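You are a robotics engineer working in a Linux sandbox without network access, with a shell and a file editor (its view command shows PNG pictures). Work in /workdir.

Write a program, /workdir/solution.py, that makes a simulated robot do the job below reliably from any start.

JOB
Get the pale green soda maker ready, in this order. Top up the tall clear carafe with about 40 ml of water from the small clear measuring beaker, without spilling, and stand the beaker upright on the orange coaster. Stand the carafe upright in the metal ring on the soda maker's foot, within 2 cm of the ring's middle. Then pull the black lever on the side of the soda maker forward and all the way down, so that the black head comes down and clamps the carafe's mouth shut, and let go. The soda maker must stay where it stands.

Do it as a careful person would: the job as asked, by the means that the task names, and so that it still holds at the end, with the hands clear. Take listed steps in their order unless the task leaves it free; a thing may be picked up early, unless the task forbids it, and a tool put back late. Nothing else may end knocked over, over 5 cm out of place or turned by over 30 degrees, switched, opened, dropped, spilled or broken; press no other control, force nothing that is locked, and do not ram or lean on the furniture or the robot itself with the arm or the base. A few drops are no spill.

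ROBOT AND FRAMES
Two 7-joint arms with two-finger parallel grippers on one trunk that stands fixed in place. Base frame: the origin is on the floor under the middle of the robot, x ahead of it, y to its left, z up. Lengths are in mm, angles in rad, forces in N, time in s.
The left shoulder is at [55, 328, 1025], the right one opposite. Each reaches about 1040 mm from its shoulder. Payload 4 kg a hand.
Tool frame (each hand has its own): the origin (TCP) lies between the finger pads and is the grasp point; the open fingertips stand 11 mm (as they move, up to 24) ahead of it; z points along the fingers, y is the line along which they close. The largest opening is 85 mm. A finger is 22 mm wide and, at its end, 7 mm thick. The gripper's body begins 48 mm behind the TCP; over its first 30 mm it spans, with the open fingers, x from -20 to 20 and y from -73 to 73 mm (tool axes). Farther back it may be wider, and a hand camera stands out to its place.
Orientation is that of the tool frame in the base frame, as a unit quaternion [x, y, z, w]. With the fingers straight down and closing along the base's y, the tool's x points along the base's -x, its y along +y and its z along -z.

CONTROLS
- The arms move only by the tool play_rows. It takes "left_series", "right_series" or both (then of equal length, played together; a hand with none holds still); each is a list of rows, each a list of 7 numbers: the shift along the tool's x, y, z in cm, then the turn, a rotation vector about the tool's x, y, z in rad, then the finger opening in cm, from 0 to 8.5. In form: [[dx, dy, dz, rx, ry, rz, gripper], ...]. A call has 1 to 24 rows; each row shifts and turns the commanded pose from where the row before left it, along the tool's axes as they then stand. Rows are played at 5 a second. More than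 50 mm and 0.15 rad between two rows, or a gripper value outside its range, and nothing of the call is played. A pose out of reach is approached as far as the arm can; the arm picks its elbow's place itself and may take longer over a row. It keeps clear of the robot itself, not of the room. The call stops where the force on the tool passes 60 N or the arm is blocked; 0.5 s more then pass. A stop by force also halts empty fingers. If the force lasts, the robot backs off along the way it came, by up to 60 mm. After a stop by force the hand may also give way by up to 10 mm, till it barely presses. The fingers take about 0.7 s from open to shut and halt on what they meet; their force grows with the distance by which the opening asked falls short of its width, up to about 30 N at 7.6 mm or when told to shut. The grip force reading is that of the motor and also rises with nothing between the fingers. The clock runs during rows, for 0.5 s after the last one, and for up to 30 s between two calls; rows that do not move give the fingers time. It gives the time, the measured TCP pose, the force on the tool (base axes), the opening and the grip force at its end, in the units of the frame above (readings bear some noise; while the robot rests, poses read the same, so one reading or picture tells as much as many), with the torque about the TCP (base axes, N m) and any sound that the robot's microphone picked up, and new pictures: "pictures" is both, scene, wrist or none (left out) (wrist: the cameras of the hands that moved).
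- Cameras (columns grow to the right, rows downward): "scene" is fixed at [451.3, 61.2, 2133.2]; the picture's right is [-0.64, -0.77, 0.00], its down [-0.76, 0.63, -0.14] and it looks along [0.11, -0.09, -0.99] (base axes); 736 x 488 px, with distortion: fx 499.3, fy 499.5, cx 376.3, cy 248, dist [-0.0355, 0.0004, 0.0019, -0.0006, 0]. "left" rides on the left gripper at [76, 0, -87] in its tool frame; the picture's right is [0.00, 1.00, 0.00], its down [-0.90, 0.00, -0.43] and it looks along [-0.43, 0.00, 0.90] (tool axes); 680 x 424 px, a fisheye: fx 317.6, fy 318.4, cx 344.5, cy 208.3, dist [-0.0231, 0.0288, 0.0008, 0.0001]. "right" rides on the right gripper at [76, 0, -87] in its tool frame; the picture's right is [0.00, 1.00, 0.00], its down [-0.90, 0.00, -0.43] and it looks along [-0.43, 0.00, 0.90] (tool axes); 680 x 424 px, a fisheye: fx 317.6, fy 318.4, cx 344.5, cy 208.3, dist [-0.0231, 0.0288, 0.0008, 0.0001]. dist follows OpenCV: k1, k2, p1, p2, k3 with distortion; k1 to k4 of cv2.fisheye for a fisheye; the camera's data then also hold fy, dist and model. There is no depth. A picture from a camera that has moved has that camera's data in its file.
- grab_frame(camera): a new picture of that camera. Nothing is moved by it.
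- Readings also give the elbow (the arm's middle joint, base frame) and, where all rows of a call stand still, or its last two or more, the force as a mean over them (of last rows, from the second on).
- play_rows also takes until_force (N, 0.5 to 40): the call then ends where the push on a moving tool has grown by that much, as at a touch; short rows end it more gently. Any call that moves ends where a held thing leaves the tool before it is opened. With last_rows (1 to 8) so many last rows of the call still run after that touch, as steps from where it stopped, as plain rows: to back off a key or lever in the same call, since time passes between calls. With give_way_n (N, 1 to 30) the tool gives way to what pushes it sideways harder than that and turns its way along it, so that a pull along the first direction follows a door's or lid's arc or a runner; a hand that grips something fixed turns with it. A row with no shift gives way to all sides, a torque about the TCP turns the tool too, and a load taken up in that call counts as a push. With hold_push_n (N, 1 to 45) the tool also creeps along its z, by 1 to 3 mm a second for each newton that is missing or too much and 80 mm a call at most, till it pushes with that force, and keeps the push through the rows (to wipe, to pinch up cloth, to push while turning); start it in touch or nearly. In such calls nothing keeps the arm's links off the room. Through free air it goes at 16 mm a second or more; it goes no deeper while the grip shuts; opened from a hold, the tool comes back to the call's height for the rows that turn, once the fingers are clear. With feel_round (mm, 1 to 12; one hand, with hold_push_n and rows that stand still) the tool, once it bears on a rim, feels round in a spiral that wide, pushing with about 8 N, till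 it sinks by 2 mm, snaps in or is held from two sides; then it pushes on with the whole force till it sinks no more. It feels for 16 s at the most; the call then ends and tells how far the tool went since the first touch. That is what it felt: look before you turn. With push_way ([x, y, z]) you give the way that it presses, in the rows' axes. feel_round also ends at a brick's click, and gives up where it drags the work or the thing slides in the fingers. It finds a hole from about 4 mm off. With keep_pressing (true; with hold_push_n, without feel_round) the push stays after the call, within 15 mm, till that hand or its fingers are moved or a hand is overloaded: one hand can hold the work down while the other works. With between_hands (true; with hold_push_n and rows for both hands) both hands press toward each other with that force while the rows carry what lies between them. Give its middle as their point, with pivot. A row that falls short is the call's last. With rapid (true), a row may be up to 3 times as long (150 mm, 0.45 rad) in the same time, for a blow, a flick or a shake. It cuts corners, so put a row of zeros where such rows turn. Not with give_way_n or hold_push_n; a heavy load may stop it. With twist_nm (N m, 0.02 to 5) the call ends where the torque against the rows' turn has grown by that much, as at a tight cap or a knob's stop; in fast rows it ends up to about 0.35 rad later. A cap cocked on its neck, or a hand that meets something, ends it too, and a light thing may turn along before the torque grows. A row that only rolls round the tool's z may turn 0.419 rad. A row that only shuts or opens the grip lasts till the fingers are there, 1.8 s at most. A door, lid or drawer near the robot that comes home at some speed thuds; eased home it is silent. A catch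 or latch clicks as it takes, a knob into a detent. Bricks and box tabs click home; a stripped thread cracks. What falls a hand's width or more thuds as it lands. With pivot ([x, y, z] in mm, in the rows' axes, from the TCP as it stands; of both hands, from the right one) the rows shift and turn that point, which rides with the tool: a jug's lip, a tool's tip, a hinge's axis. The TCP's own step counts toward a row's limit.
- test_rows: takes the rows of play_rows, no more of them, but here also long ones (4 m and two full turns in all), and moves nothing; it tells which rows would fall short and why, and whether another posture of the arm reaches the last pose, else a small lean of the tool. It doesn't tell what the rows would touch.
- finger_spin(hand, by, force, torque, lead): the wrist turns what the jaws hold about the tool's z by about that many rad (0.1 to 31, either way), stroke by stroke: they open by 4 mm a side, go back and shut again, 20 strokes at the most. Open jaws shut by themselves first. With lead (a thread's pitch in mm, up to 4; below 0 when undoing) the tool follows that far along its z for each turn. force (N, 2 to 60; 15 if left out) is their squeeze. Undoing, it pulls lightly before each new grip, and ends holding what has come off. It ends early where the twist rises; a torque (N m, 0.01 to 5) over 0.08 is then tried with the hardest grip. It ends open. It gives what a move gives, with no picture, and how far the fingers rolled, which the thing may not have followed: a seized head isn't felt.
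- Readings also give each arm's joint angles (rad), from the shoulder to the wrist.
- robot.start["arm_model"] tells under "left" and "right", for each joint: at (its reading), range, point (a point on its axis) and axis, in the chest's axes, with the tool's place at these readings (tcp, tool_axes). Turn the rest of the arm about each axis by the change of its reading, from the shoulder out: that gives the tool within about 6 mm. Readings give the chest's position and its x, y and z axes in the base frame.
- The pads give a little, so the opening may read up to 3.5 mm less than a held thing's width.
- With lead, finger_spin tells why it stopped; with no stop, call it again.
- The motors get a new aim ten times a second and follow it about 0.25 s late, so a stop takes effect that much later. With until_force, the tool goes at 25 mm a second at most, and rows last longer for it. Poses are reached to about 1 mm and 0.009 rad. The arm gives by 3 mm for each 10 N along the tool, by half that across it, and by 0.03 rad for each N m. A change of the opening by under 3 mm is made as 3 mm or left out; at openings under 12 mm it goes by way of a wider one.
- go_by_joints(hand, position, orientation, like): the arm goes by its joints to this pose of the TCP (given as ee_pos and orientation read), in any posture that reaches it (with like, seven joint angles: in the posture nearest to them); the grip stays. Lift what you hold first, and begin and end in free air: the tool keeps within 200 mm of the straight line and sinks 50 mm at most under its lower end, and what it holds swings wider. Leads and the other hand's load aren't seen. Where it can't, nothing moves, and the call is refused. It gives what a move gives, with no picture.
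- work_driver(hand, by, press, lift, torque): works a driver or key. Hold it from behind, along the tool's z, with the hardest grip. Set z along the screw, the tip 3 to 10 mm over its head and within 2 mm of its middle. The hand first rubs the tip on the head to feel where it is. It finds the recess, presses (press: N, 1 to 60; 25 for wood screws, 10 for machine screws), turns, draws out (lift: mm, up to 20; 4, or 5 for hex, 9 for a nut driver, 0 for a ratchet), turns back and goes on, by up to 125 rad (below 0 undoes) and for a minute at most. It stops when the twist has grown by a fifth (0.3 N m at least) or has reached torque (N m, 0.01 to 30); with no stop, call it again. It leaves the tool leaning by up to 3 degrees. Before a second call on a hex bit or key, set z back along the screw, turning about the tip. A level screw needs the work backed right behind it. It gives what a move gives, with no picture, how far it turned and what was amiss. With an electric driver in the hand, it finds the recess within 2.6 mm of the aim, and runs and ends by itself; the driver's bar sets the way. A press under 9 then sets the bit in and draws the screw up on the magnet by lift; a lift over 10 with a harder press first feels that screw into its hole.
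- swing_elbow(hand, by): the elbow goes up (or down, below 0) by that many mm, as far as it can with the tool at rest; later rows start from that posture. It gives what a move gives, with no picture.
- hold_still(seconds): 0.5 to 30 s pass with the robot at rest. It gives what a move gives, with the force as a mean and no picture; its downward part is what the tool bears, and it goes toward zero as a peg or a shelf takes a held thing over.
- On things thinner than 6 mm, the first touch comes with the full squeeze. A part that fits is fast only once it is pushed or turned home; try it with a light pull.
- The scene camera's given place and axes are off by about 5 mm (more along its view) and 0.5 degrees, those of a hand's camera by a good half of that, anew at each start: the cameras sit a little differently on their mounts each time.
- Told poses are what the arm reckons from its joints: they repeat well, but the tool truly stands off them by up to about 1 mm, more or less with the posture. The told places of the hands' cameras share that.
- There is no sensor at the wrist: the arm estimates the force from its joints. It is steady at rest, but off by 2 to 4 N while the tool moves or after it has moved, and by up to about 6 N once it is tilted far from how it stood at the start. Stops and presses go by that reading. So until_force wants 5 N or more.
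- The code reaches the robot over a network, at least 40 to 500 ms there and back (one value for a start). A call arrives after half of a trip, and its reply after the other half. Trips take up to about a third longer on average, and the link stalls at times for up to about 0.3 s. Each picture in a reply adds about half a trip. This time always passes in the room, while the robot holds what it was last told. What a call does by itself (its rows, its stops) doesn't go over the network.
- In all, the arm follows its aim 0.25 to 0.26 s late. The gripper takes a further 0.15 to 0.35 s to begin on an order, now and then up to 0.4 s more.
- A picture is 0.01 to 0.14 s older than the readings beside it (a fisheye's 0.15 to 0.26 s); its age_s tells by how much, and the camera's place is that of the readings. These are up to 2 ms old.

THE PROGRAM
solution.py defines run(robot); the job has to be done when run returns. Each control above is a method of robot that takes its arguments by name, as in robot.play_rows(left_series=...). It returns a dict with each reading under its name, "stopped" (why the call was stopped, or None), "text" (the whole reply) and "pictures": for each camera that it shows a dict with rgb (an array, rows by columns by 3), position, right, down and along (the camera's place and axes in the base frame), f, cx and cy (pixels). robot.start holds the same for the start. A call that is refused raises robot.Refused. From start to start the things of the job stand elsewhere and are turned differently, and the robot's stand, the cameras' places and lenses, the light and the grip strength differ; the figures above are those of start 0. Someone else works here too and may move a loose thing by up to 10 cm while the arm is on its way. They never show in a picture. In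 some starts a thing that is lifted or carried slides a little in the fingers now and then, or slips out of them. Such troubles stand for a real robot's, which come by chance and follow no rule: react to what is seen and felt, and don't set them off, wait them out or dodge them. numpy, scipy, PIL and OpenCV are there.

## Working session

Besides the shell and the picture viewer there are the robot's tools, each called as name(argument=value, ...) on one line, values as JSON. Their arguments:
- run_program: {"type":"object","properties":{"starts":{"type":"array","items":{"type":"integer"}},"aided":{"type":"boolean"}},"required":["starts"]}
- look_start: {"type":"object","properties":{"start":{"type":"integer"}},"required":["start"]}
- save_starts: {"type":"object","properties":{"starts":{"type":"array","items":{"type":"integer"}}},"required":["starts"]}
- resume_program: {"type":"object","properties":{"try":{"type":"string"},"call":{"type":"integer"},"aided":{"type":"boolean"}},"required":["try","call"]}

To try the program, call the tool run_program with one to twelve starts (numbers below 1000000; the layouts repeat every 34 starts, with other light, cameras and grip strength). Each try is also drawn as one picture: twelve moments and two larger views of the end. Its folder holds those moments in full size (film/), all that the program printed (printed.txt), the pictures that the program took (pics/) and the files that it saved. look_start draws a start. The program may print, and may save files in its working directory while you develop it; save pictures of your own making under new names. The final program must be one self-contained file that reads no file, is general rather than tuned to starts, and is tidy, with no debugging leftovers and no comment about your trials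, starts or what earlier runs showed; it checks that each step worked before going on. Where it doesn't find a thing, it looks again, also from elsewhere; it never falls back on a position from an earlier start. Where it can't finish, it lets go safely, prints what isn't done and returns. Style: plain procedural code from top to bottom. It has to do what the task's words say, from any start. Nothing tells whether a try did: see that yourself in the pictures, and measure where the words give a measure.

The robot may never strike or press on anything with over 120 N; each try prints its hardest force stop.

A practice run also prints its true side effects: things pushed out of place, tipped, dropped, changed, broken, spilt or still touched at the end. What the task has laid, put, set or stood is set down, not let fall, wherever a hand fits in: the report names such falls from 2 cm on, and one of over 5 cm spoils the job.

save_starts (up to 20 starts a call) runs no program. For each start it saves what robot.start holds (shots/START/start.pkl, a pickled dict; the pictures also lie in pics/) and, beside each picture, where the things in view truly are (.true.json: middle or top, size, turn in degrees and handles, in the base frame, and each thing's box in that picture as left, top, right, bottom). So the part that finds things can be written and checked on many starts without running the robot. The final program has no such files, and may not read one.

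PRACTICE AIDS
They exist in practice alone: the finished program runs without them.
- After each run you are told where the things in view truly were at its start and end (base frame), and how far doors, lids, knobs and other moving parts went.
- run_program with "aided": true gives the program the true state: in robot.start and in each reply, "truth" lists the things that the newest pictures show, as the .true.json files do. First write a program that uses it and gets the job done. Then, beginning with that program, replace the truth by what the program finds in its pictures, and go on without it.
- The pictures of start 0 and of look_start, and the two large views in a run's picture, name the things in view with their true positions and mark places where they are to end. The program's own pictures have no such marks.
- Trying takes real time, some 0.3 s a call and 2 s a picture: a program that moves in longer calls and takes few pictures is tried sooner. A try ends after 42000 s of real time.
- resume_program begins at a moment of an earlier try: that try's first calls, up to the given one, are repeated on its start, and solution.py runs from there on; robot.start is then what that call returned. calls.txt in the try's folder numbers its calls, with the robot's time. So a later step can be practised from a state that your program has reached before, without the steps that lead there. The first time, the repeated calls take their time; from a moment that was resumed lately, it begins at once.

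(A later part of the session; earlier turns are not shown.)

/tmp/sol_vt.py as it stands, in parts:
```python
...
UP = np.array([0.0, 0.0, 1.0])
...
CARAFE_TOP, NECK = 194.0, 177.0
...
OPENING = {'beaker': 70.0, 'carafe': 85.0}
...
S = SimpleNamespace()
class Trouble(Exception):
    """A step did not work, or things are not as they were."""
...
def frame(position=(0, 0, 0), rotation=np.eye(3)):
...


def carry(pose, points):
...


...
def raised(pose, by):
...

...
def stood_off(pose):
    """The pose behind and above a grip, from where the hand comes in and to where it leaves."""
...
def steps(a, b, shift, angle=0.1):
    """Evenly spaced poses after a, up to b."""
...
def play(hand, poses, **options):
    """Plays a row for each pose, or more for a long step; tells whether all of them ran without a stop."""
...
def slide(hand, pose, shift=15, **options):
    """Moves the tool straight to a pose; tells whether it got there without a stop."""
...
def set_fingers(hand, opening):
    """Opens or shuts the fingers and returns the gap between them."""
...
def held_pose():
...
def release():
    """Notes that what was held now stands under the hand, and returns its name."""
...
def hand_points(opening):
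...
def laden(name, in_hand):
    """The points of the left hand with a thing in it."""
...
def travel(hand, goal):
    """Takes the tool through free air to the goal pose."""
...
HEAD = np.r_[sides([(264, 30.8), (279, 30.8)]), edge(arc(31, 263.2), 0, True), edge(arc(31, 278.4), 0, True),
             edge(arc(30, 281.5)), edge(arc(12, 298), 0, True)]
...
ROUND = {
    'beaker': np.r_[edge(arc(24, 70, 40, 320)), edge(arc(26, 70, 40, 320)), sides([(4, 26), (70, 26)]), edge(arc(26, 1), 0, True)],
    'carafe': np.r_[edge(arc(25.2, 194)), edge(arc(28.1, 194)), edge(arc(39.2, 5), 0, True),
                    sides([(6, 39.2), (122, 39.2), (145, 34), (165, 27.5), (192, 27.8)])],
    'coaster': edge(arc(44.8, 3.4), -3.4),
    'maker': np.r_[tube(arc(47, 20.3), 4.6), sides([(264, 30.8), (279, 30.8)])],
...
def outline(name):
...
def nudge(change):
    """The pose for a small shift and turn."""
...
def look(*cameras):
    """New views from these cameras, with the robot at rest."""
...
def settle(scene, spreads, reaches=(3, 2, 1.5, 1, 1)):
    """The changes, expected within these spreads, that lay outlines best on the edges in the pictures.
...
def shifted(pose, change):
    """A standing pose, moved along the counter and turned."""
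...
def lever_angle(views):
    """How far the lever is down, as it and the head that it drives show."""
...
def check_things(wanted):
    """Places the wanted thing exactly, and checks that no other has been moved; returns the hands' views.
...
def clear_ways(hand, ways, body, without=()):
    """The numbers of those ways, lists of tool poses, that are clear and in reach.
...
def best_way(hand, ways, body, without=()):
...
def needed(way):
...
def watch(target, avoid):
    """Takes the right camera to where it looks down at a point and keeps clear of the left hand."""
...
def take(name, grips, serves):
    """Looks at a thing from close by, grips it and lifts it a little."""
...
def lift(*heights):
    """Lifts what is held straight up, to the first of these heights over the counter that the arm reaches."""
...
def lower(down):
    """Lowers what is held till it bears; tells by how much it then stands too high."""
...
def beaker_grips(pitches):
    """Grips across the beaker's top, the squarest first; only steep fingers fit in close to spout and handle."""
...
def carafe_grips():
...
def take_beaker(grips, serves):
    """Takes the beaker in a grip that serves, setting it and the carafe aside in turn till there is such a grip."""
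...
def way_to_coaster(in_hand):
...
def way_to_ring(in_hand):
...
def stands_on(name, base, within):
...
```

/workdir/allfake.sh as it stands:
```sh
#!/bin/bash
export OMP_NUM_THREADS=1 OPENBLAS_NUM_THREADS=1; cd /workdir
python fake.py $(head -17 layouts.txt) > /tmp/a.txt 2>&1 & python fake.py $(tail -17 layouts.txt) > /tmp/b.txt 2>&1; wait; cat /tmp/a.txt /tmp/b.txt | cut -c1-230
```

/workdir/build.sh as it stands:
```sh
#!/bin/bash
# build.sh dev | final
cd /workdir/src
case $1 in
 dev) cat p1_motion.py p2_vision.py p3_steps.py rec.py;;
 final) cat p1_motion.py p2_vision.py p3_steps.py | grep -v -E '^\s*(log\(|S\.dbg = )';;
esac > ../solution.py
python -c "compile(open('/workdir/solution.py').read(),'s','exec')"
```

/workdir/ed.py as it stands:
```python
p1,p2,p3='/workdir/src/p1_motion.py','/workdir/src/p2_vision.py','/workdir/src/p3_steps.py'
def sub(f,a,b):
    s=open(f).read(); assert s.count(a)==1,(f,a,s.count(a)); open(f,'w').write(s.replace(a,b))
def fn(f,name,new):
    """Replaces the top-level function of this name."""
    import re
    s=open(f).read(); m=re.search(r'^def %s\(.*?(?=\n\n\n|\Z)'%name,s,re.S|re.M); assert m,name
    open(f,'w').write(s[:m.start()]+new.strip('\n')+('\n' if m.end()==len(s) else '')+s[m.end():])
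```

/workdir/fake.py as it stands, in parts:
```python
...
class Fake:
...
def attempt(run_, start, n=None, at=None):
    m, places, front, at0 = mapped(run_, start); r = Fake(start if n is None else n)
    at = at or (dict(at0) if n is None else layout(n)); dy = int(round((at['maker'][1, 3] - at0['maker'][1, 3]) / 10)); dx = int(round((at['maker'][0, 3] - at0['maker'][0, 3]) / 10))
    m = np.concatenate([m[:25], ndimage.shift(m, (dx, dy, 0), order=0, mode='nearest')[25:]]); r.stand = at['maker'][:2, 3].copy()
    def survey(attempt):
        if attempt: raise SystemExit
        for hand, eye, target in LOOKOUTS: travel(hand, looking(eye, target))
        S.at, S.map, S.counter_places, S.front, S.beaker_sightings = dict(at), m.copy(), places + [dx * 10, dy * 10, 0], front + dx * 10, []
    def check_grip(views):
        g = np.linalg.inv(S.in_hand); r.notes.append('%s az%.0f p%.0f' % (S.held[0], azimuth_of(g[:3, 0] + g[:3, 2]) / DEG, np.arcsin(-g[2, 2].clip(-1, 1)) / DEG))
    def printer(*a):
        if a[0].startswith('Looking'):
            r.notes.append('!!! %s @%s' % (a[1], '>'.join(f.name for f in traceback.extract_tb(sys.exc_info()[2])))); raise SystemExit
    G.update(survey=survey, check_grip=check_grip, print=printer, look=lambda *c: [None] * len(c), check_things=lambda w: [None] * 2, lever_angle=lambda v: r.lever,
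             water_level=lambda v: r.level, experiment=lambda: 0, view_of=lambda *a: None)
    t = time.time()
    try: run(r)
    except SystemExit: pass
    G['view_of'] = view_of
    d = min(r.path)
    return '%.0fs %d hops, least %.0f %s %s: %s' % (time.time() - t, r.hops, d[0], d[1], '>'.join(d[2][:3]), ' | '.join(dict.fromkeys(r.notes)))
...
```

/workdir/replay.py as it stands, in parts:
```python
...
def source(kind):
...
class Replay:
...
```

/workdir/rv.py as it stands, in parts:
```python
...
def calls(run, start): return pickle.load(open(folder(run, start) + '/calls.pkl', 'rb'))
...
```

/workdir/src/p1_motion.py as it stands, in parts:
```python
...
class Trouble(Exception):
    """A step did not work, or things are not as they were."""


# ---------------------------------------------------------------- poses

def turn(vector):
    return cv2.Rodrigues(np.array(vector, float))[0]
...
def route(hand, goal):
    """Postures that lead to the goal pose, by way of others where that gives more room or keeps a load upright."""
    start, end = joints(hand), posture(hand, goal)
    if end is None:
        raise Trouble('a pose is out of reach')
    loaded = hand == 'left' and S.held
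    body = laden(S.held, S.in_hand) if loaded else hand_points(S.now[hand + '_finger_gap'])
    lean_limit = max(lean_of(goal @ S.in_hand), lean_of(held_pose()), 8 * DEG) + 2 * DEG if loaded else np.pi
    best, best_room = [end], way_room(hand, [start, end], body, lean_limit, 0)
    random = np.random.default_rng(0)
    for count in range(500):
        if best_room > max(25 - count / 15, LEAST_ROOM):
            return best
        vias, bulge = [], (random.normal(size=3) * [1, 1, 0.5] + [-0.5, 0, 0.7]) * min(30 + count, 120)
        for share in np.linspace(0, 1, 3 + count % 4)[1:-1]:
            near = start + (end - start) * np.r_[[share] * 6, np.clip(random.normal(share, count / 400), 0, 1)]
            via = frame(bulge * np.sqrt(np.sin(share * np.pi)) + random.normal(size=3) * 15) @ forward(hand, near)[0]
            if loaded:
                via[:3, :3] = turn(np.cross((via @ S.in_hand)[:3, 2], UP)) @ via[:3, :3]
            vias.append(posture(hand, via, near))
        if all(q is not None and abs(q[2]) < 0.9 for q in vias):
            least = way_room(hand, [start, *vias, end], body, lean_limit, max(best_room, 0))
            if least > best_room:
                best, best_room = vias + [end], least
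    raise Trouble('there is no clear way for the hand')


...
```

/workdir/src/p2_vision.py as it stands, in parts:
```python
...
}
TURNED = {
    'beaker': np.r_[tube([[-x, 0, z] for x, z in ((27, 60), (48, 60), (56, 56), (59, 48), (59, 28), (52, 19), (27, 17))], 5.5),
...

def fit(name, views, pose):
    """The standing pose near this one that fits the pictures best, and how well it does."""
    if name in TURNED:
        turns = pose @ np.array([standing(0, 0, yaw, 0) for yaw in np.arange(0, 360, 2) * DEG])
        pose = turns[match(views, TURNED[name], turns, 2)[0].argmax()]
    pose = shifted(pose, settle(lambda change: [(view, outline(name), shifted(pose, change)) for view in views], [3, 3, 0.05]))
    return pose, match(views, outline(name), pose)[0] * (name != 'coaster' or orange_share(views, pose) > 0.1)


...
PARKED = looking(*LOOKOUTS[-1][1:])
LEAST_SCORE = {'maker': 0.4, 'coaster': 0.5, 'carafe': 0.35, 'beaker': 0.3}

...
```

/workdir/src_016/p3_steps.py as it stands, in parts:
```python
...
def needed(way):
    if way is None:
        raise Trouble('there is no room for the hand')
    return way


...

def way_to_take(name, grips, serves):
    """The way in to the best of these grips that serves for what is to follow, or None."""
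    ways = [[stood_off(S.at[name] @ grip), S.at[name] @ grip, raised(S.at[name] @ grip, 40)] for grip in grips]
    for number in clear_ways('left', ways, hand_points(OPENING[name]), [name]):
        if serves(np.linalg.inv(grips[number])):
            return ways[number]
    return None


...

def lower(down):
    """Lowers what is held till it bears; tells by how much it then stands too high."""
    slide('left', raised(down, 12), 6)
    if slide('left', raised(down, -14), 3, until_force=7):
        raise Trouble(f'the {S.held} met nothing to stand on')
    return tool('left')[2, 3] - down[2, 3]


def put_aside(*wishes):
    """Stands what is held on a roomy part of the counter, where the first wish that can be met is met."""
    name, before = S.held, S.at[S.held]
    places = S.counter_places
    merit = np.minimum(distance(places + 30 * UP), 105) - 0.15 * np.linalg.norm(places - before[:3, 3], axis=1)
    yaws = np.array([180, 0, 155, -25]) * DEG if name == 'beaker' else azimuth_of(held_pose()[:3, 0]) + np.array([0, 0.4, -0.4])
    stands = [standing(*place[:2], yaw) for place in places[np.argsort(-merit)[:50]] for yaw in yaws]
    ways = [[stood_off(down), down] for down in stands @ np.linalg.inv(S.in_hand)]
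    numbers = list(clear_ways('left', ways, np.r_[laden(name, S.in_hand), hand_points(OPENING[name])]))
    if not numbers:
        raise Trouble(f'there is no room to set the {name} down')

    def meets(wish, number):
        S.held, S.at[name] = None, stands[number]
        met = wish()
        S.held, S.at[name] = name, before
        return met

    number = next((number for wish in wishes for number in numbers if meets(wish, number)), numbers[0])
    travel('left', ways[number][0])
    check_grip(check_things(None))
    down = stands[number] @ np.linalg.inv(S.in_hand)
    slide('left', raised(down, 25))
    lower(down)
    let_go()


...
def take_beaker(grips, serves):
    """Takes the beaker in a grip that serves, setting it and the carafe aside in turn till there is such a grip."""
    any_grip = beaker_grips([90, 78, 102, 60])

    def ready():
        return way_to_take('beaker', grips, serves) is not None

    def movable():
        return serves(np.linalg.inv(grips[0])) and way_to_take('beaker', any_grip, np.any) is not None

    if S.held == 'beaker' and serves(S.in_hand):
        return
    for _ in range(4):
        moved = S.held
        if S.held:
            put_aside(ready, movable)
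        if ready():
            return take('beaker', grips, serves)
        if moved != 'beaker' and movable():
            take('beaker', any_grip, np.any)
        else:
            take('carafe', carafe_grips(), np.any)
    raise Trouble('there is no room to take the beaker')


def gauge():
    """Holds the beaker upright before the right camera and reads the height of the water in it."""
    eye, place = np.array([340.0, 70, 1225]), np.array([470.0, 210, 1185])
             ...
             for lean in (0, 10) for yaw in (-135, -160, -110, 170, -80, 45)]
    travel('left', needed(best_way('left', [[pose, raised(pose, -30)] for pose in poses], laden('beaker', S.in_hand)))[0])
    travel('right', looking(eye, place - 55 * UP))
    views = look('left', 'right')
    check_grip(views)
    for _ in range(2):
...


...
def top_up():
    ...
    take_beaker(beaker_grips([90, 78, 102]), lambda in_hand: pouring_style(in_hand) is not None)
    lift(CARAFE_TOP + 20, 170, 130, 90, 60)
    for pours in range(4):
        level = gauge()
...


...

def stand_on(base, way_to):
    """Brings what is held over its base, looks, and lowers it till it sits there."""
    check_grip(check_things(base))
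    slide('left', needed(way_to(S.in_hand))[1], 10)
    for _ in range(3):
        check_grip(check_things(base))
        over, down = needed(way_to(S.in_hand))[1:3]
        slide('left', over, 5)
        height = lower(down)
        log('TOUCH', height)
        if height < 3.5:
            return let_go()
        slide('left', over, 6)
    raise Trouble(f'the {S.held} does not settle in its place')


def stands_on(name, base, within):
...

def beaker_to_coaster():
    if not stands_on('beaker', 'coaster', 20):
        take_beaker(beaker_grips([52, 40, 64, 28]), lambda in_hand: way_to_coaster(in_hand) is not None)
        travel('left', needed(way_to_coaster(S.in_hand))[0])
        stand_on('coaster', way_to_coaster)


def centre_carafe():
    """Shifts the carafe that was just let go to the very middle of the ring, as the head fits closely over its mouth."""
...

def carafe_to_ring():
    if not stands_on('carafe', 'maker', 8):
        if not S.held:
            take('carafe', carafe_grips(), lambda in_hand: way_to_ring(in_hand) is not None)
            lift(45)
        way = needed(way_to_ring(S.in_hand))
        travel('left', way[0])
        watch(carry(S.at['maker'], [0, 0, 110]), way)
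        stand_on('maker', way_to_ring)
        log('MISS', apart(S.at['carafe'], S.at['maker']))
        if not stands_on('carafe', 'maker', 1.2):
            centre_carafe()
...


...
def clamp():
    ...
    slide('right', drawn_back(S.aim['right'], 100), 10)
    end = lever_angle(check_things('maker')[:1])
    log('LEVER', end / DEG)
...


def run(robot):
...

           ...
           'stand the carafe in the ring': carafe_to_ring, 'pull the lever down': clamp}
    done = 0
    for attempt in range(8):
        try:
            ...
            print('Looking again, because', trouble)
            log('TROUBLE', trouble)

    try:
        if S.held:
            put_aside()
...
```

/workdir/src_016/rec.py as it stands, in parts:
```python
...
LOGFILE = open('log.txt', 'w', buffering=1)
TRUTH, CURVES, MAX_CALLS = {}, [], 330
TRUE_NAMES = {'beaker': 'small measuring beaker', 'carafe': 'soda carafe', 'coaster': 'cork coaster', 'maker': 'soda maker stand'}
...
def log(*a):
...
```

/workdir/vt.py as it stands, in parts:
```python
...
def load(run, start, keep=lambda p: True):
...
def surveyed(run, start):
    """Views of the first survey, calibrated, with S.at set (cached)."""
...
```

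```bash
cd /workdir && ls -t *.py | head -8; cat $(ls -t t_*.py | sed -n 3,6p) | head -80
```

```text
t_ik2.py
t_ik.py
t_x.py
ed.py
t_x2.py
vt.py
solution.py
t_watch.py
from vt import *
import resource
ims=[]
for run,st in ((16,7),(16,23),(16,16),(14,18),(14,0),(16,30)):
    V=surveyed(run,st); t=time.time(); map_counter(V); print(time.time()-t,resource.getrusage(0).ru_maxrss/1e3); ims.append(map_picture(S.map<0,str(st))); del V
mont(ims,3,'v/a.png')
from vt import *
C=state(16,7,59); goal=pickle.load(open('/tmp/goal.pkl','rb')); name='beaker'
end=posture('left',goal); g=np.linalg.inv(S.at['beaker'])@goal; print('az %.0f p %.0f'%(azimuth_of(g[:3,0]+g[:3,2])/DEG,np.arcsin(-g[2,2].clip(-1,1))/DEG),end.round(2),joints('left').round(2))
body=hand_points(70)
for q in np.linspace(joints('left'),end,12):
    p=forward('left',q)[0]; P=carry(p,body); d=distance(P); print(p[:3,3].round(),int(d.min()),P[d.argmin()].round(),body[d.argmin()].round(),int(distance(arm_points('left',q)[:18]).min()-55))
cv2.imwrite('v/a.png',map_picture(S.map<0))
from vt import *
for a in sys.argv[1:]:
    run,start=map(int,a.split('_')); V=surveyed(run,start); map_counter(V); del V
    S.at['carafe']=S.at['maker']; S.at['beaker']=S.at['coaster']; S.held='carafe'
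    S.in_hand=np.linalg.inv(pointing([0,0,NECK],0,8*DEG))
    ways=ways_to_put(S.in_hand, carry(S.at['maker'], [0, 0, FOOT_TOP]), (-15,-25,-35,-45), 125, 32); body=hand_points(85)
    print(a,S.at['maker'][:2,3].round(),[(round(room(w,body,['carafe'])),reaches('left',w)) for w in ways])
    way=ways[2]
    target=carry(S.at['maker'],[0,0,110])
    taken = spatial.cKDTree(np.concatenate([carry(pose, body) for pose in way]))
    for height in (170,210,250,290):
        line=''
        for azimuth in (-120,-130,-140,-150):
            for reach in (230,270,310):
                p=looking(target+heading(azimuth*DEG)*reach+UP*height,target)
                line+='%4.0f/%3.0f%s'%(room([p],body),taken.query(carry(p,body))[0].min(),'+' if reaches('right',[p]) else ' ')
            line+=' |'
        print(height,line)
from t_held import *
def fit_a(views, swing=16, step=4, peaks_n=5, spread=0.03, per_mm=400, per_rad=3, sub=2):
    hand, pieces = views[0].tool, outline(S.held)
    grid = np.moveaxis(np.meshgrid(np.arange(-15, 16., 1.5), np.arange(-9, 19., 1.5), np.arange(-swing, swing + 1, step) * DEG), 0, -1)
    slips = np.array([nudge([x, 0, z, 0, s, 0]) for x, z, s in grid.reshape(-1, 3)])
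    scores = match(views, pieces[::sub], hand @ slips @ S.in_hand, 1.5)[0].reshape(grid.shape[:3])
    scores -= np.linalg.norm(grid / [per_mm, per_mm, per_rad], axis=-1)
    peaks = np.flatnonzero(scores == ndimage.maximum_filter(scores, 3))
    fits = []
    for slip in [np.eye(4), *slips[peaks[np.argsort(-scores.flat[peaks])[:peaks_n]]]]:
        slip = nudge(settle(lambda change: [(view, pieces, hand @ nudge(change) @ slip @ S.in_hand) for view in views],
                            [1.5, 0.7, 1.5, 0.01, spread, 0.02], (2, 1.5, 1, 1))) @ slip
        doubt = np.linalg.norm(np.r_[slip[:3, 3] / per_mm, slip[0, 2] / per_rad])
        fits.append((slip @ S.in_hand, match(views, pieces, hand @ slip @ S.in_hand)[0] - doubt))
    return max(fits, key=lambda found: found[1])
def unmask(views):
    for v in views: v.clear = np.ones_like(v.clear)
K = all_cases(); S.held = 'beaker'
mode = sys.argv[1]; F = {'old': fit_held, 'a': fit_a, 'b': lambda v: fit_a(v, step=2, spread=0.015)}[mode[:-1]]
rng = np.random.default_rng(1); E = []; t = time.time()
for j, k in enumerate(K):
    views = k['views']; unmask(views[:1] if mode[-1] == '1' else views)
    slide_ = [(0, 0, 0), (0, 3, -6), (1, 3, -10), (-4, 6, -3)][j % 4]
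    S.in_hand = np.linalg.inv(nudge([slide_[0], 0, slide_[1], 0, slide_[2] * DEG, 0])) @ k['true']
    est, score = F(views); e = rel(est, k['true']); E.append([*e, score, len(views), k['stack'][1] == 'gauge'])
    if abs(e[2] + 0.8) > 2.2 or max(abs(e[0]), abs(e[1])) > 3: print(k['id'], k['stack'][1][:5], len(views), slide_, 'err x%.1f z%.1f r%.1f' % e, 'score %.2f' % score)
E = np.array(E, float)
for name, m in (('gauge', E[:, 5] == 1), ('other', E[:, 5] == 0)): print(mode, name, 'mean', E[m, :4].mean(0).round(2), 'std', E[m, :3].std(0).round(2), 'min score %.2f' % E[m, 3].min())
print('%.1fs each' % ((time.time() - t) / len(K)))
```

```bash
cd /workdir && grep -h -E '## survey (beaker|coaster)' runs/01[3-6]_start*/log.txt | cut -c1-130 | sort | awk 'NR%1==0' | head -70; echo; grep -B6 -A3 -h 'beaker has been moved' runs/016_start30/log.txt | cut -c1-150;  grep -h -E '## search' runs/01[5-6]_start*/log.txt | cut -c1-130 | head -50
```

```text
   ## survey beaker [505, 154, 910] score 0.46 err [-0.1, -0.2, 0.0] yaw -0  0.46 0.28 0.25 0.24
   ## survey beaker [505, 154, 910] score 0.47 err [-0.1, -0.3, 0.0] yaw -0  0.47 0.27 0.27 0.20
   ## survey beaker [520, 221, 910] score 0.45 err [-0.3, 1.0, 0.0] yaw -1  0.45 0.24 0.22 0.21
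   ## survey beaker [520, 221, 910] score 0.45 err [-0.4, 0.7, 0.0] yaw -1  0.45 0.22 0.21 0.21
   ## survey beaker [538, 177, 910] score 0.49 err [2.7, 0.6, 0.0] yaw -0  0.49 0.32 0.26 0.22
   ## survey beaker [539, 176, 910] score 0.50 err [3.1, 0.5, 0.0] yaw -1  0.50 0.32 0.28 0.21
   ## survey beaker [555, -149, 910] score 0.27 err [341.2, 50.0, 910.0] yaw -159  0.27 0.25 0.25 0.22
   ## survey beaker [566, -31, 910] score 0.41 err [0.6, 0.1, 0.0] yaw -2  0.41 0.30 0.24 0.23
   ## survey beaker [566, -31, 910] score 0.44 err [-0.1, -0.2, 0.0] yaw -2  0.44 0.28 0.23 0.23
   ## survey beaker [570, 183, 910] score 0.52 err [-0.4, 0.1, 0.0] yaw -0  0.52 0.30 0.27 0.23
   ## survey beaker [572, 171, 910] score 0.57 err [1.1, 0.9, 0.0] yaw -0  0.57 0.27 0.24 0.23
   ## survey beaker [576, 111, 910] score 0.28 err [-198.6, 31.5, 3.0] yaw 149  0.28 0.27 0.26 0.25
   ## survey beaker [592, 61, 910] score 0.50 err [1.8, -0.7, 0.0] yaw -2  0.50 0.31 0.22 0.22
   ## survey beaker [599, -115, 910] score 0.30 err [-175.5, -193.9, 3.0] yaw 51  0.30 0.22 0.18 0.16
   ## survey beaker [600, -114, 910] score 0.30 err [385.7, 84.6, 910.0] yaw 96  0.30 0.21 0.20 0.19
   ## survey beaker [600, -115, 910] score 0.29 err [385.6, 84.0, 910.0] yaw 93  0.29 0.27 0.25 0.23
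   ## survey beaker [600, -117, 910] score 0.26 err [-175.0, -195.6, 3.0] yaw 36  0.26 0.23 0.22 0.22
   ## survey beaker [600, -120, 910] score 0.26 err [385.7, 78.8, 910.0] yaw 86  0.26 0.25 0.24 0.23
   ## survey beaker [600, -120, 910] score 0.29 err [-174.6, -198.6, 3.0] yaw 44  0.29 0.24 0.23 0.22
   ## survey beaker [600, -121, 910] score 0.30 err [386.1, 77.8, 910.0] yaw 96  0.30 0.23 0.19 0.19
   ## survey beaker [613, 238, 910] score 0.43 err [2.5, 2.5, 0.0] yaw 1  0.43 0.25 0.23 0.22
   ## survey beaker [613, 238, 910] score 0.44 err [2.3, 2.5, 0.0] yaw 0  0.44 0.25 0.21 0.21
   ## survey beaker [613, 238, 910] score 0.45 err [2.4, 2.4, 0.0] yaw 1  0.45 0.26 0.25 0.25
   ## survey beaker [613, 238, 910] score 0.48 err [2.1, 2.3, 0.0] yaw 1  0.48 0.27 0.26 0.24
   ## survey beaker [614, 238, 910] score 0.43 err [2.9, 2.6, 0.0] yaw -0  0.43 0.27 0.21 0.20
   ## survey beaker [614, 238, 910] score 0.44 err [2.7, 2.3, 0.0] yaw -0  0.44 0.26 0.26 0.24
   ## survey beaker [614, 238, 910] score 0.45 err [2.6, 2.1, 0.0] yaw -1  0.45 0.26 0.22 0.20
   ## survey beaker [614, 238, 910] score 0.49 err [2.6, 2.5, 0.0] yaw 1  0.49 0.21 0.19 0.19
   ## survey beaker [620, 170, 910] score 0.51 err [-0.5, 0.3, 0.0] yaw -1  0.51 0.29 0.27 0.20
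   ## survey beaker [620, 235, 910] score 0.47 err [0.8, 1.2, 0.0] yaw -0  0.47 0.29 0.24 0.23
   ## survey beaker [620, 235, 910] score 0.47 err [1.0, 1.2, 0.0] yaw 0  0.47 0.29 0.24 0.24
   ## survey beaker [621, 171, 910] score 0.50 err [0.5, 1.2, 0.0] yaw -1  0.50 0.29 0.28 0.22
   ## survey beaker [621, 171, 910] score 0.52 err [0.7, 1.1, 0.0] yaw -0  0.52 0.29 0.28 0.21
   ## survey beaker [647, 174, 910] score 0.63 err [0.2, 1.3, 0.0] yaw 0  0.63 0.30 0.24 0.23
   ## survey beaker [757, 90, 916] score 0.42 err [-0.0, -0.6, 0.0] yaw -145  0.42 0.32 0.28 0.27
   ## survey beaker [758, 92, 916] score 0.51 err [0.6, 1.1, 0.0] yaw 1  0.51 0.32 0.29 0.28
   ## survey beaker [759, 93, 916] score 0.41 err [1.5, 2.4, 0.0] yaw 122  0.41 0.37 0.31 0.29
   ## survey beaker [759, 93, 916] score 0.54 err [1.8, 2.2, 0.0] yaw 0  0.54 0.34 0.30 0.29
   ## survey beaker [760, 91, 916] score 0.49 err [2.3, 0.2, 0.0] yaw -28  0.49 0.31 0.30 0.28
   ## survey beaker [760, 91, 916] score 0.49 err [2.4, 0.4, 0.0] yaw -21  0.49 0.33 0.30 0.27
   ## survey beaker [760, 93, 916] score 0.56 err [2.4, 2.1, 0.0] yaw -1  0.56 0.33 0.28 0.26
   ## survey beaker [796, 104, 916] score 0.61 err [-0.7, -0.2, 0.0] yaw -1  0.61 0.32 0.26 0.22
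   ## survey beaker [811, 103, 916] score 0.59 err [1.7, 1.9, 0.0] yaw 1  0.59 0.30 0.29 0.28
   ## survey beaker [811, 103, 916] score 0.61 err [1.7, 1.9, 0.0] yaw 1  0.61 0.32 0.31 0.31
   ## survey beaker [812, 102, 916] score 0.61 err [2.5, 1.3, 0.0] yaw 1  0.61 0.32 0.28 0.26
   ## survey beaker [812, 102, 916] score 0.61 err [2.5, 1.4, 0.0] yaw -1  0.61 0.35 0.32 0.28
   ## survey beaker [812, 102, 916] score 0.62 err [2.2, 1.1, 0.0] yaw -0  0.62 0.36 0.30 0.29
   ## survey beaker [812, 104, 916] score 0.64 err [2.0, 2.8, 0.0] yaw -2  0.64 0.35 0.32 0.28
   ## survey beaker [813, 103, 916] score 0.63 err [3.5, 2.2, 0.0] yaw -2  0.63 0.31 0.30 0.28
   ## survey beaker [884, 120, 916] score 0.62 err [2.5, 1.5, 0.0] yaw -1  0.62 0.30 0.28 0.25
   ## survey coaster [721, 180, 910] score 1.61 err [-0.5, 1.3, 0.0] yaw 0  1.61 0.30 0.29 0.00
   ## survey coaster [721, 180, 910] score 1.61 err [-0.8, 0.7, 0.0] yaw 0  1.61 0.00 0.00 0.00
   ## survey coaster [721, 180, 910] score 1.61 err [-0.9, 0.9, 0.0] yaw 0  1.61 0.00 0.00 0.00
   ## survey coaster [721, 180, 910] score 1.62 err [-0.9, 0.6, 0.0] yaw 0  1.62 0.00 0.00 0.00
   ## survey coaster [721, 180, 910] score 1.63 err [-0.7, 0.7, 0.0] yaw 0  1.63 0.00 0.00 0.00
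   ## survey coaster [721, 180, 910] score 1.63 err [-0.8, 0.5, 0.0] yaw 0  1.63 0.00 0.00 0.00
   ## survey coaster [721, 180, 910] score 1.63 err [-0.9, 0.7, 0.0] yaw 0  1.63 0.00 0.00 0.00
   ## survey coaster [721, 180, 910] score 1.64 err [-0.6, 0.7, 0.0] yaw 0  1.64 0.00 0.00 0.00
   ## survey coaster [722, 180, 910] score 1.61 err [-0.1, 1.1, 0.0] yaw 0  1.61 0.00 0.00 0.00
   ## survey coaster [722, 180, 910] score 1.62 err [-0.2, 1.2, 0.0] yaw 0  1.62 0.31 0.00 0.00
   ## survey coaster [722, 180, 910] score 1.63 err [-0.2, 1.0, 0.0] yaw 0  1.63 0.00 0.00 0.00
   ## survey coaster [722, 180, 910] score 1.63 err [-0.2, 1.2, 0.0] yaw 0  1.63 0.00 0.00 0.00
   ## survey coaster [722, 180, 910] score 1.64 err [-0.1, 1.0, 0.0] yaw 0  1.64 0.00 0.00 0.00
   ## survey coaster [722, 181, 910] score 1.62 err [-0.2, 1.5, 0.0] yaw 0  1.62 0.00 0.00 0.00
   ## survey coaster [723, 182, 910] score 1.55 err [1.5, 2.7, 0.0] yaw 0  1.55 0.33 0.00 0.00
   ## survey coaster [723, 182, 910] score 1.56 err [1.5, 2.7, 0.0] yaw 0  1.56 0.33 0.00 0.00
   ## survey coaster [724, 182, 910] score 1.52 err [1.6, 2.6, 0.0] yaw 0  1.52 0.35 0.00 0.00
   ## survey coaster [757, 90, 910] score 1.04 err [-0.6, -0.9, 0.0] yaw 0  1.04 0.38 0.36 0.34
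   ## survey coaster [757, 90, 910] score 1.08 err [-1.0, -1.0, 0.0] yaw 0  1.08 0.34 0.31 0.00
   ## survey coaster [757, 91, 910] score 1.21 err [-0.8, 0.2, 0.0] yaw 0  1.21 0.30 0.00 0.00

206 t-1.0 clamp>check_things>look right
   ## check maker* [753, -59, 910] score 0.77 err [-2.1, 1.0, 0.0] yaw -1  
   ## check coaster [796, 105, 910] score 1.09 err [-1.1, 0.4, 0.0] yaw 0  
   ## check carafe [753, -61, 926] score 0.67 err [-0.7, -0.2, 0.0] yaw 0  
   ## check beaker [796, 106, 916] score 0.13 err [-0.3, 1.0, 0.0] yaw -120  
   ## search beaker [750, 85, 910] score 0.47 err [-46.1, -20.0, -6.0] yaw 0  0.47 0.34 0.28 0.28
   ## TROUBLE the beaker has been moved
207 t429.4 back_off>slide>play  l [625.4, 29.6, 1311.8] q[0.1, 0.1, -0.3, 1.7, 1.1, -0.2, -1.1] F[2.3, -0.7, -2.3] gap 85.1
208 t430.5 back_off>set_fingers>play  l [625.4, 29.7, 1311.5] q[0.1, 0.1, -0.3, 1.7, 1.1, -0.2, -1.1] F[1.4, -0.6, -2.2] gap 85.1
209 t433.4 survey>hop  l [399.6, 141.4, 1224.1] q[0.2, -0.5, -0.4, 2.2, 0.4, 0.4, -0.7] F[4.5, -3.4, 0.0] gap 85.1
   ## search coaster [841, 215, 910] score 0.00 err [-40.2, 84.9, 0.0] yaw 0  0.00 0.00 0.00 0.00
   ## search maker* [804, -60, 910] score 0.43 err [-0.6, -0.0, 0.0] yaw 2  0.43 0.23 0.21 0.21
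   ## search beaker [875, -6, 910] score 0.41 err [-6.3, -124.7, -6.0] yaw -172  0.41 0.36 0.31 0.26
   ## search coaster [871, 215, 910] score 0.40 err [-10.1, 85.0, 0.0] yaw 0  0.40 0.00 0.00 0.00
   ## search maker* [804, -60, 910] score 0.42 err [-0.7, 0.2, 0.0] yaw 1  0.42 0.25 0.25 0.23
   ## search coaster [886, 130, 910] score 0.32 err [4.9, 0.4, 0.0] yaw 0  0.32 0.00 0.00 0.00
   ## search coaster [886, 130, 910] score 0.32 err [4.9, 0.3, 0.0] yaw 0  0.32 0.00 0.00 0.00
   ## search coaster [786, 52, 910] score 0.20 err [28.4, -39.2, 0.0] yaw 0  0.20 0.00 0.00 0.00
   ## search beaker [690, 144, 910] score 0.29 err [-67.8, 53.1, -6.0] yaw -134  0.29 0.26 0.25 0.25
   ## search beaker [727, 75, 916] score 0.47 err [-31.0, -15.2, 0.0] yaw 52  0.47 0.40 0.36 0.32
   ## search beaker [727, 75, 916] score 0.44 err [-30.9, -15.2, 0.0] yaw 52  0.44 0.39 0.34 0.32
   ## search beaker [556, 123, 910] score 0.39 err [-35.4, -70.9, 0.0] yaw 122  0.39 0.36 0.33 0.31
   ## search coaster* [831, 110, 910] score 0.60 err [2.5, -1.5, 0.0] yaw 0  0.60 0.25 0.22 0.21
   ## search coaster* [825, 116, 910] score 0.45 err [-3.5, 4.0, 0.0] yaw 0  0.45 0.27 0.26 0.26
   ## search coaster* [826, 111, 910] score 0.59 err [-2.0, -1.3, 0.0] yaw 0  0.59 0.44 0.35 0.22
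   ## search coaster [827, 41, 910] score 0.27 err [-1.5, -71.3, 0.0] yaw 0  0.27 0.00 0.00 0.00
   ## search beaker [730, 137, 910] score 0.36 err [-94.2, 25.5, -6.0] yaw -103  0.36 0.33 0.33 0.30
   ## search beaker [849, 61, 910] score 0.37 err [24.9, -50.4, -6.0] yaw -174  0.37 0.35 0.33 0.30
   ## search beaker [713, 264, 910] score 0.36 err [65.4, 92.2, 0.0] yaw -141  0.36 0.35 0.31 0.28
   ## search beaker [642, 153, 910] score 0.28 err [-4.9, -19.6, 0.0] yaw 17  0.28 0.26 0.23 0.20
   ## search coaster [796, 105, 910] score 0.51 err [-1.4, 0.2, 0.0] yaw 0  0.51 0.21 0.00 0.00
   ## search beaker [750, 85, 910] score 0.47 err [-46.1, -20.0, -6.0] yaw 0  0.47 0.34 0.28 0.28
   ## search carafe [748, -59, 926] score 0.40 err [-2.6, 1.5, 0.0] yaw 0  0.40 0.38 0.37 0.33
   ## search beaker [649, 324, 910] score 0.39 err [38.1, 88.3, 0.0] yaw -98  0.39 0.34 0.30 0.30
   ## search beaker [489, 278, 910] score 0.26 err [-121.7, 42.0, 0.0] yaw -151  0.26 0.25 0.22 0.21
   ## search beaker [609, 238, 910] score 0.33 err [-1.9, 2.3, 0.0] yaw 9  0.33 0.29 0.28 0.27
   ## search coaster* [860, 134, 910] score 0.53 err [1.4, -1.3, 0.0] yaw 0  0.53 0.40 0.35 0.00
   ## search beaker [869, 125, 916] score 0.47 err [9.0, 0.7, 0.0] yaw -4  0.47 0.35 0.27 0.27
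   ## search maker* [849, 10, 910] score 0.33 err [94.0, 70.4, 0.0] yaw -27  0.33 0.32 0.28 0.23
   ## search beaker [804, 67, 910] score 0.41 err [-56.8, -57.7, -6.0] yaw -10  0.41 0.34 0.33 0.32
   ## search coaster [917, 134, 910] score 0.00 err [57.6, -1.5, 0.0] yaw 0  0.00 0.00 0.00 0.00
   ## search beaker [877, 5, 910] score 0.31 err [16.6, -119.2, -6.0] yaw 156  0.31 0.27 0.25 0.24
   ## search coaster [916, 134, 910] score 0.00 err [57.4, -1.5, 0.0] yaw 0  0.00 0.00 0.00 0.00
   ## search beaker [877, 5, 910] score 0.28 err [16.2, -119.6, -6.0] yaw 156  0.28 0.25 0.21 0.20
```

```bash
cd /workdir && export OMP_NUM_THREADS=1 OPENBLAS_NUM_THREADS=1 && cat > t_mid.py <<'EOF'
from vt import *
MOUTH = ROUND['carafe'][ROUND['carafe'][:, 0, 2] > 160]
for run,start in ((15,4),(16,9),(16,12),(16,30)):
    surveyed(run,start); mount=dict(S.mount); C=rv.calls(run,start)
    V=load(run,start,lambda p:'carafe_to_ring' in p['stack'] and ('let_go' in p['stack'] or 'centre_carafe' in p['stack']))
    for v in V: v.pose=v.told@nudge(mount[v.camera])
    for k in range(0,len(V),2):
        views=V[k:k+2]; at=C[views[1].n+1]['at']; T=views[1].truth
        def mid(pieces,pose): return shifted(pose, settle(lambda c:[(v,pieces,shifted(pose,c)) for v in views],[3,3,0.05]))[:2,3]
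        h=mid(HEAD,at['maker']); m=mid(MOUTH,at['carafe'])
        ring=mid(ROUND['maker'],at['maker']); full=mid(ROUND['carafe'],at['carafe'])
        print(run,start,k,'true',(T['maker'][:2,3]-T['carafe'][:2,3]).round(1),'diff',(h-m).round(1),'abs',(at['maker'][:2,3]-at['carafe'][:2,3]).round(1),'round',(ring-full).round(1),'head err',(h-T['maker'][:2,3]).round(1),'mouth err',(m-T['carafe'][:2,3]).round(1))
EOF
python t_mid.py
```

```text
15 4 0 true [4. 1.] diff [3.2 0.7] abs [3.7 1. ] round [3.  0.8] head err [-1.3 -0.1] mouth err [-0.5  0.2]
16 9 0 true [ 1. -1.] diff [ 0.6 -1.6] abs [-0.5  1.9] round [-0.4 -0.6] head err [-0.8 -4. ] mouth err [-0.4 -3.4]
16 9 2 true [ 0. -3.] diff [-0.7 -3.3] abs [-1.9 -0.1] round [-2.1 -2.5] head err [-0.9 -4. ] mouth err [-0.2 -3.7]
16 12 0 true [3. 2.] diff [2.2 2.6] abs [2.6 2.4] round [3.2 2. ] head err [-0.9  1.2] mouth err [-0.2  0.5]
16 12 2 true [-1.  0.] diff [-1.6  0.5] abs [-1.1  0.2] round [-0.7 -0.3] head err [-1.   1.2] mouth err [-0.4  0.7]
16 30 0 true [1. 1.] diff [1.1 0.9] abs [0.6 0.7] round [1.6 0.4] head err [-0.7  0.3] mouth err [-0.8  0.5]
```

```bash
cd /workdir && export OMP_NUM_THREADS=1 OPENBLAS_NUM_THREADS=1 && python - <<'EOF'
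from ed import *
sub(p1,'''    """A step did not work, or things are not as they were."""
''','''    """A step did not work, or things are not as they were."""


class NoRoom(Trouble):
    """The map leaves the hand no room for a step."""
''')
sub(p1,"raise Trouble('there is no clear way for the hand')","raise NoRoom('there is no clear way for the hand')")
sub(p3,"raise Trouble('there is no room for the hand')","raise NoRoom('there is no room for the hand')")
sub(p3,"raise Trouble(f'there is no room to set the {name} down')","raise NoRoom(f'there is no room to set the {name} down')")
sub(p3,"raise Trouble('there is no room to take the beaker')","raise NoRoom('there is no room to take the beaker')")

# vision
sub(p2,'''def fit(name, views, pose):''','''def settled(views, pieces, pose):
    return shifted(pose, settle(lambda change: [(view, pieces, shifted(pose, change)) for view in views], [3, 3, 0.05]))


def fit(name, views, pose):''')
sub(p2,'''    pose = shifted(pose, settle(lambda change: [(view, outline(name), shifted(pose, change)) for view in views], [3, 3, 0.05]))
''','''    pose = settled(views, outline(name), pose)
''')
sub(p2,'''TURNED = {''','''MOUTH = ROUND['carafe'][ROUND['carafe'][:, 0, 2] > 160]
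TURNED = {''')
sub(p2,"'carafe': 0.35, 'beaker': 0.3}","'carafe': 0.35, 'beaker': 0.33}")

# steps
fn(p3,'way_to_take','''
def way_to_take(name, grips, serves, without=()):
    """The way in to the best of these grips that serves for what is to follow, or None."""
    ways = [[stood_off(S.at[name] @ grip), S.at[name] @ grip, raised(S.at[name] @ grip, 40)] for grip in grips]
    for number in clear_ways('left', ways, hand_points(OPENING[name]), [name, *without]):
        if serves(np.linalg.inv(grips[number])):
            return ways[number]
    return None
''')
fn(p3,'lift','''
def bring(goal):
    """Lifts what is held straight up toward the height of the goal pose, as far as there is room, and carries it there."""
    here, rise = S.aim['left'], (goal @ S.in_hand)[2, 3] - held_pose()[2, 3]
    ways = [steps(here, raised(here, share * rise), 25) for share in (0.9, 0.7, 0.5, 0.3) if share * rise > 10]
    way = best_way('left', ways, laden(S.held, S.in_hand))
    if way:
        slide('left', way[-1], 14)
    travel('left', goal)
''')
fn(p3,'let_go','''
def let_go(name):
    """Opens the fingers round what stands, draws the hand back and looks whether the thing has stayed."""
    if S.held:
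        release()
    set_fingers('left', OPENING[name])
    slide('left', stood_off(S.aim['left']), 12)
    return check_things(name)
''')
sub(p3,'''    travel('left', ways[number][0])
    check_grip(check_things(None))''','''    bring(ways[number][0])
    check_grip(check_things(None))''')
sub(p3,'''    lower(down)
    let_go()
''','''    lower(down)
    let_go(name)
''')
sub(p3,'''            take('beaker', any_grip, np.any)
        else:
            take('carafe', carafe_grips(), np.any)
''','''            take('beaker', any_grip, np.any)
        else:
            needed(way_to_take('beaker', any_grip, np.any, ['carafe']))
            take('carafe', carafe_grips(), np.any)
''')
sub(p3,'''    travel('left', needed(best_way('left', [[pose, raised(pose, -30)] for pose in poses], laden('beaker', S.in_hand)))[0])''',
'''    bring(needed(best_way('left', [[pose, raised(pose, -30)] for pose in poses], laden('beaker', S.in_hand)))[0])''')
sub(p3,'''    lift(CARAFE_TOP + 20, 170, 130, 90, 60)
''','')
fn(p3,'stand_on','''
def stand_on(base, way_to):
    """Takes what is held over its base, looks, and lowers it till it sits there."""
    check_grip(check_things(base))
    slide('left', needed(way_to(S.in_hand))[1], 10)
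    for _ in range(3):
        check_grip(check_things(None))
        over, down = needed(way_to(S.in_hand))[1:3]
        slide('left', over, 5)
        height = lower(down)
        log('TOUCH', height)
        if height < 5:
            return
        slide('left', over, 6)
    raise Trouble(f'the {S.held} does not settle in its place')
''')
fn(p3,'beaker_to_coaster','''
def beaker_to_coaster():
    if not stands_on('beaker', 'coaster', 20):
        take_beaker(beaker_grips([44, 56, 32, 66]), lambda in_hand: way_to_coaster(in_hand) is not None)
        bring(needed(way_to_coaster(S.in_hand))[0])
        stand_on('coaster', way_to_coaster)
        let_go('beaker')
''')
fn(p3,'centre_carafe','''
def leave_centred():
    """Lets go of the carafe in the ring, and shifts it while its mouth is off the middle of the closely fitting head."""
    for last in (False, False, True):
        grip, views = S.aim['left'], let_go('carafe')
        shift = (settled(views, HEAD, S.at['maker']) - settled(views, MOUTH, S.at['carafe']))[:3, 3] * [1, 1, 0]
        log('MISS', np.round(shift[:2], 1).tolist())
        if last or np.linalg.norm(shift) < 2.2:
            return
        if slide('left', grip, 6, until_force=8) and 45 < set_fingers('left', 0) < 60:
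            play('left', [frame(share * shift + height * UP) @ grip for share, height in ((0, 3), (0.8, 3), (0.8, 1), (0.8, 0))])
''')
fn(p3,'carafe_to_ring','''
def carafe_to_ring():
    if not stands_on('carafe', 'maker', 8):
        if not S.held:
            take('carafe', carafe_grips(), lambda in_hand: way_to_ring(in_hand) is not None)
        way = needed(way_to_ring(S.in_hand))
        bring(way[0])
        watch(carry(S.at['maker'], [0, 0, 110]), way)
        stand_on('maker', way_to_ring)
        leave_centred()
''')
sub(p3,"end = lever_angle(check_things('maker')[:1])","end = lever_angle(look('left'))")
sub(p3,'''    done = 0
''','''    done, margin = 0, 12
''')
sub(p3,'''            log('TROUBLE', trouble)
''','''            log('TROUBLE', trouble)
            if isinstance(trouble, NoRoom) and margin:
                S.map, margin = S.map + 4, margin - 4
''')
sub('/workdir/src/rec.py','{}, [], 330','{}, [], 450')
sub('/workdir/fake.py','experiment=lambda: 0,','settled=lambda v, p, pose: pose,')
EOF
rm -f /tmp/map_*.pkl; time ./allfake.sh
```

```text
13_0:0 16s 66 hops, least 23 l [17, -70, -45] pasta [98, 254, 1005] map9 beaker_to_coaster>let_go>set_fingers: b az166 p90 | b az166 p66 | c az-5 p8
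13_9:1 12s 51 hops, least 35 l [17, -68, -21] dish [-215, 293, 980] map29 top_up>take_beaker>take: b az-140 p90 | b az180 p44 | c az-20 p8
13_12:2 12s 54 hops, least 21 l [-17, -70, -71] pasta [-44, 256, 1004] map19 beaker_to_coaster>let_go>slide: b az140 p90 | b az28 p44 | c az-20 p8
13_1:3 14s 50 hops, least 25 l [-173, 37, 38] handle [-192, 0, 956] map21 carafe_to_ring>bring>slide: b az180 p90 | b az180 p44 | c az-20 p8 | jump 0.31 run | jump 0.35 run
13_1:4 15s 56 hops, least 17 l [17, -70, -84] pasta [19, 260, 1124] map19 beaker_to_coaster>let_go>slide: b az-152 p78 | b az180 p56 | c az-20 p8 | jump 0.54 run
13_18:5 18s 69 hops, least 29 l [17, -68, -21] dish [-203, 288, 975] map21 beaker_to_coaster>take_beaker>put_aside: b az180 p78 | b az180 p44 | c az-5 p8
13_0:6 22s 55 hops, least 27 l [-17, -70, -84] pasta [22, 250, 1118] map9 beaker_to_coaster>let_go>slide: b az180 p90 | b az152 p66 | c az-5 p8
13_9:7 13s 57 hops, least 8 l [11, -47, 19] dish [-165, 290, 943] map9 top_up>take_beaker>take: b az28 p78 | jump 0.34 top_up | jump 0.30 top_up | b az-28 p66 | c az-5 p8
10_4:8 12s 48 hops, least 35 l [17, -68, -21] dish [-212, 293, 983] map21 top_up>take_beaker>take: b az180 p78 | b az180 p56 | c az-20 p8
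13_1:9 12s 49 hops, least 15 l [17, -68, -21] pasta [91, 262, 984] map19 beaker_to_coaster>let_go>set_fingers: b az-152 p90 | b az180 p44 | c az-20 p8
13_9:10 14s 58 hops, least 15 l [-11, -47, 19] dish [-116, 283, 940] map16 top_up>take_beaker>take: b az152 p90 | b az180 p56 | c az-5 p8
13_12:11 19s 52 hops, least 18 l [6, -70, -45] pasta [-64, 263, 994] map21 beaker_to_coaster>take_beaker>take: b az-140 p90 | b az166 p44 | c az-5 p8
13_1:12 16s 56 hops, least 19 l [-17, -68, -21] dish [-116, 281, 971] map21 beaker_to_coaster>take_beaker>take: b az140 p90 | b az14 p66 | c az-5 p8
13_9:13 11s 55 hops, least 33 l [17, -68, -21] pasta [13, 244, 983] map19 beaker_to_coaster>let_go>set_fingers: b az166 p90 | b az180 p66 | c az-5 p8
13_12:14 15s 55 hops, least 18 l [17, -68, -21] pasta [-63, 264, 997] map21 beaker_to_coaster>take_beaker>take: b az-152 p90 | b az-14 p56 | c az-5 p8
13_0:15 13s 60 hops, least 29 l [17, -68, -21] dish [-172, 278, 980] map21 top_up>take_beaker>take: b az-180 p90 | b az180 p44 | c az-20 p8
13_1:16 17s 67 hops, least 10 l [-6, -68, -21] dish [-213, 321, 965] map9 beaker_to_coaster>take_beaker>take: b az-40 p90 | b az-166 p32 | c az-20 p8 | jump 0.54 run
13_12:17 15s 52 hops, least 20 l [17, -68, -21] pasta [-70, 269, 985] map21 beaker_to_coaster>take_beaker>take: b az-152 p90 | b az0 p66 | c az-50 p8
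13_0:18 14s 68 hops, least 15 l [-6, -68, -21] dish [-198, 301, 970] map9 beaker_to_coaster>take_beaker>take: b az-140 p90 | b az166 p44 | jump 0.35 bring | c az10 p8
13_1:19 12s 49 hops, least 12 l [17, -70, -84] pasta [-34, 265, 1124] map9 beaker_to_coaster>let_go>slide: b az-166 p78 | b az180 p56 | c az-20 p8
10_4:20 14s 52 hops, least 37 l [17, -70, -84] pasta [-14, 240, 1124] map19 beaker_to_coaster>let_go>slide: b az-152 p78 | b az180 p56 | c az-20 p8 | jump 0.54 run
13_1:21 14s 61 hops, least 13 l [17, -68, -21] pasta [-1, 264, 984] map19 beaker_to_coaster>let_go>set_fingers: b az180 p90 | b az180 p44 | c az-20 p8 | jump 0.31 run | jump 0.35 run
13_9:22 17s 60 hops, least 19 l [17, -68, -21] dish [-185, 300, 980] map9 top_up>take_beaker>take: b az-166 p90 | b az152 p66 | c az-50 p8
10_4:23 26s 56 hops, least 28 l [11, -47, 19] dish [-206, 288, 943] map21 top_up>take_beaker>take: b az52 p78 | b az0 p78 | b az-28 p44 | c az-35 p8
13_0:24 14s 62 hops, least 21 l [-175, 39, 27] handle [-173, -5, 962] map21 carafe_to_ring>bring>travel: b az152 p78 | b az180 p44 | c az-20 p8
13_9:25 11s 58 hops, least 48 l [-173, 36, 39] handle [-171, 22, 1008] map40 carafe_to_ring>bring>travel: b az0 p78 | c az-5 p8
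13_18:26 15s 57 hops, least 22 l [-6, -70, -45] pasta [-45, 255, 994] map-1 beaker_to_coaster>let_go>slide: b az-180 p90 | b az180 p44 | c az-20 p8
13_1:27 16s 54 hops, least 18 l [17, -70, -84] pasta [41, 259, 1124] map19 beaker_to_coaster>let_go>slide: b az180 p90 | b az180 p56 | c az-20 p8
13_9:28 16s 59 hops, least 24 l [-32, 3, -9] dish [-142, 274, 974] map21 top_up>take_beaker>take: b az-180 p90 | b az152 p56 | c az-20 p8 | jump 0.31 run | jump 0.35 run
10_4:29 14s 58 hops, least 18 l [17, 68, -21] dish [-171, 285, 972] map9 beaker_to_coaster>take_beaker>put_aside: b az152 p90 | b az14 p44 | c az-20 p8 | jump 0.54 run
13_1:30 24s 67 hops, least 23 l [75, -46, -140] pasta [-45, 254, 1186] map29 beaker_to_coaster>take_beaker>put_aside: c az-20 p8 | b az-140 p90 | b az180 p44
13_9:31 11s 55 hops, least 34 l [-17, -68, -21] dish [-150, 265, 976] map31 top_up>take_beaker>take: b az0 p78 | c az-5 p8
13_12:32 12s 49 hops, least 12 l [17, -68, -21] pasta [28, 265, 984] map19 beaker_to_coaster>let_go>set_fingers: b az180 p90 | b az180 p44 | c az-20 p8
13_9:33 11s 53 hops, least 13 l [11, -47, 19] dish [-198, 300, 949] map9 beaker_to_coaster>take_beaker>take: b az-140 p90 | b az-166 p56 | c az-20 p8 | jump 0.54 run
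real	4m27.926s
user	8m41.921s
sys	0m1.708s
```

```bash
cd /workdir && export OMP_NUM_THREADS=1 OPENBLAS_NUM_THREADS=1 && ./build.sh dev && /usr/bin/time -v python replay.py 16 9 dev q 2>&1 | grep -E 'ended|Maximum res|Elapsed|Error|Trace' ; free -m
```

```text
               total        used        free      shared  buff/cache   available
Mem:            3984         256        3811          13          80        3728
Swap:              0           0           0
```

```bash
cd /workdir && export OMP_NUM_THREADS=1 OPENBLAS_NUM_THREADS=1 && cat > t_mem.py <<'EOF'
import replay, sys, resource, traceback, time
G = replay.source('dev'); r = replay.Replay(int(sys.argv[1]), int(sys.argv[2]))
last=[0]
def log(*a):
    m=resource.getrusage(0).ru_maxrss/1e3
    if m>last[0]+5: print(a[0],a[1],'%.0f MB'%m); last[0]=m
G['log']=log; print('start', resource.getrusage(0).ru_maxrss/1e3); t=time.time()
try: G['run'](r)
except replay.End: print('ended at', r.k, [f.name for f in traceback.extract_tb(sys.exc_info()[2])])
print(resource.getrusage(0).ru_maxrss/1e3, time.time()-t)
EOF
python t_mem.py 16 9 2>&1 | tail
```

```text
start 156.348
survey maker 560 MB
ended at 73 ['<module>', 'run', 'top_up', 'gauge', 'bring', 'slide', 'play', 'call']
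560.484 32.80518960952759
```

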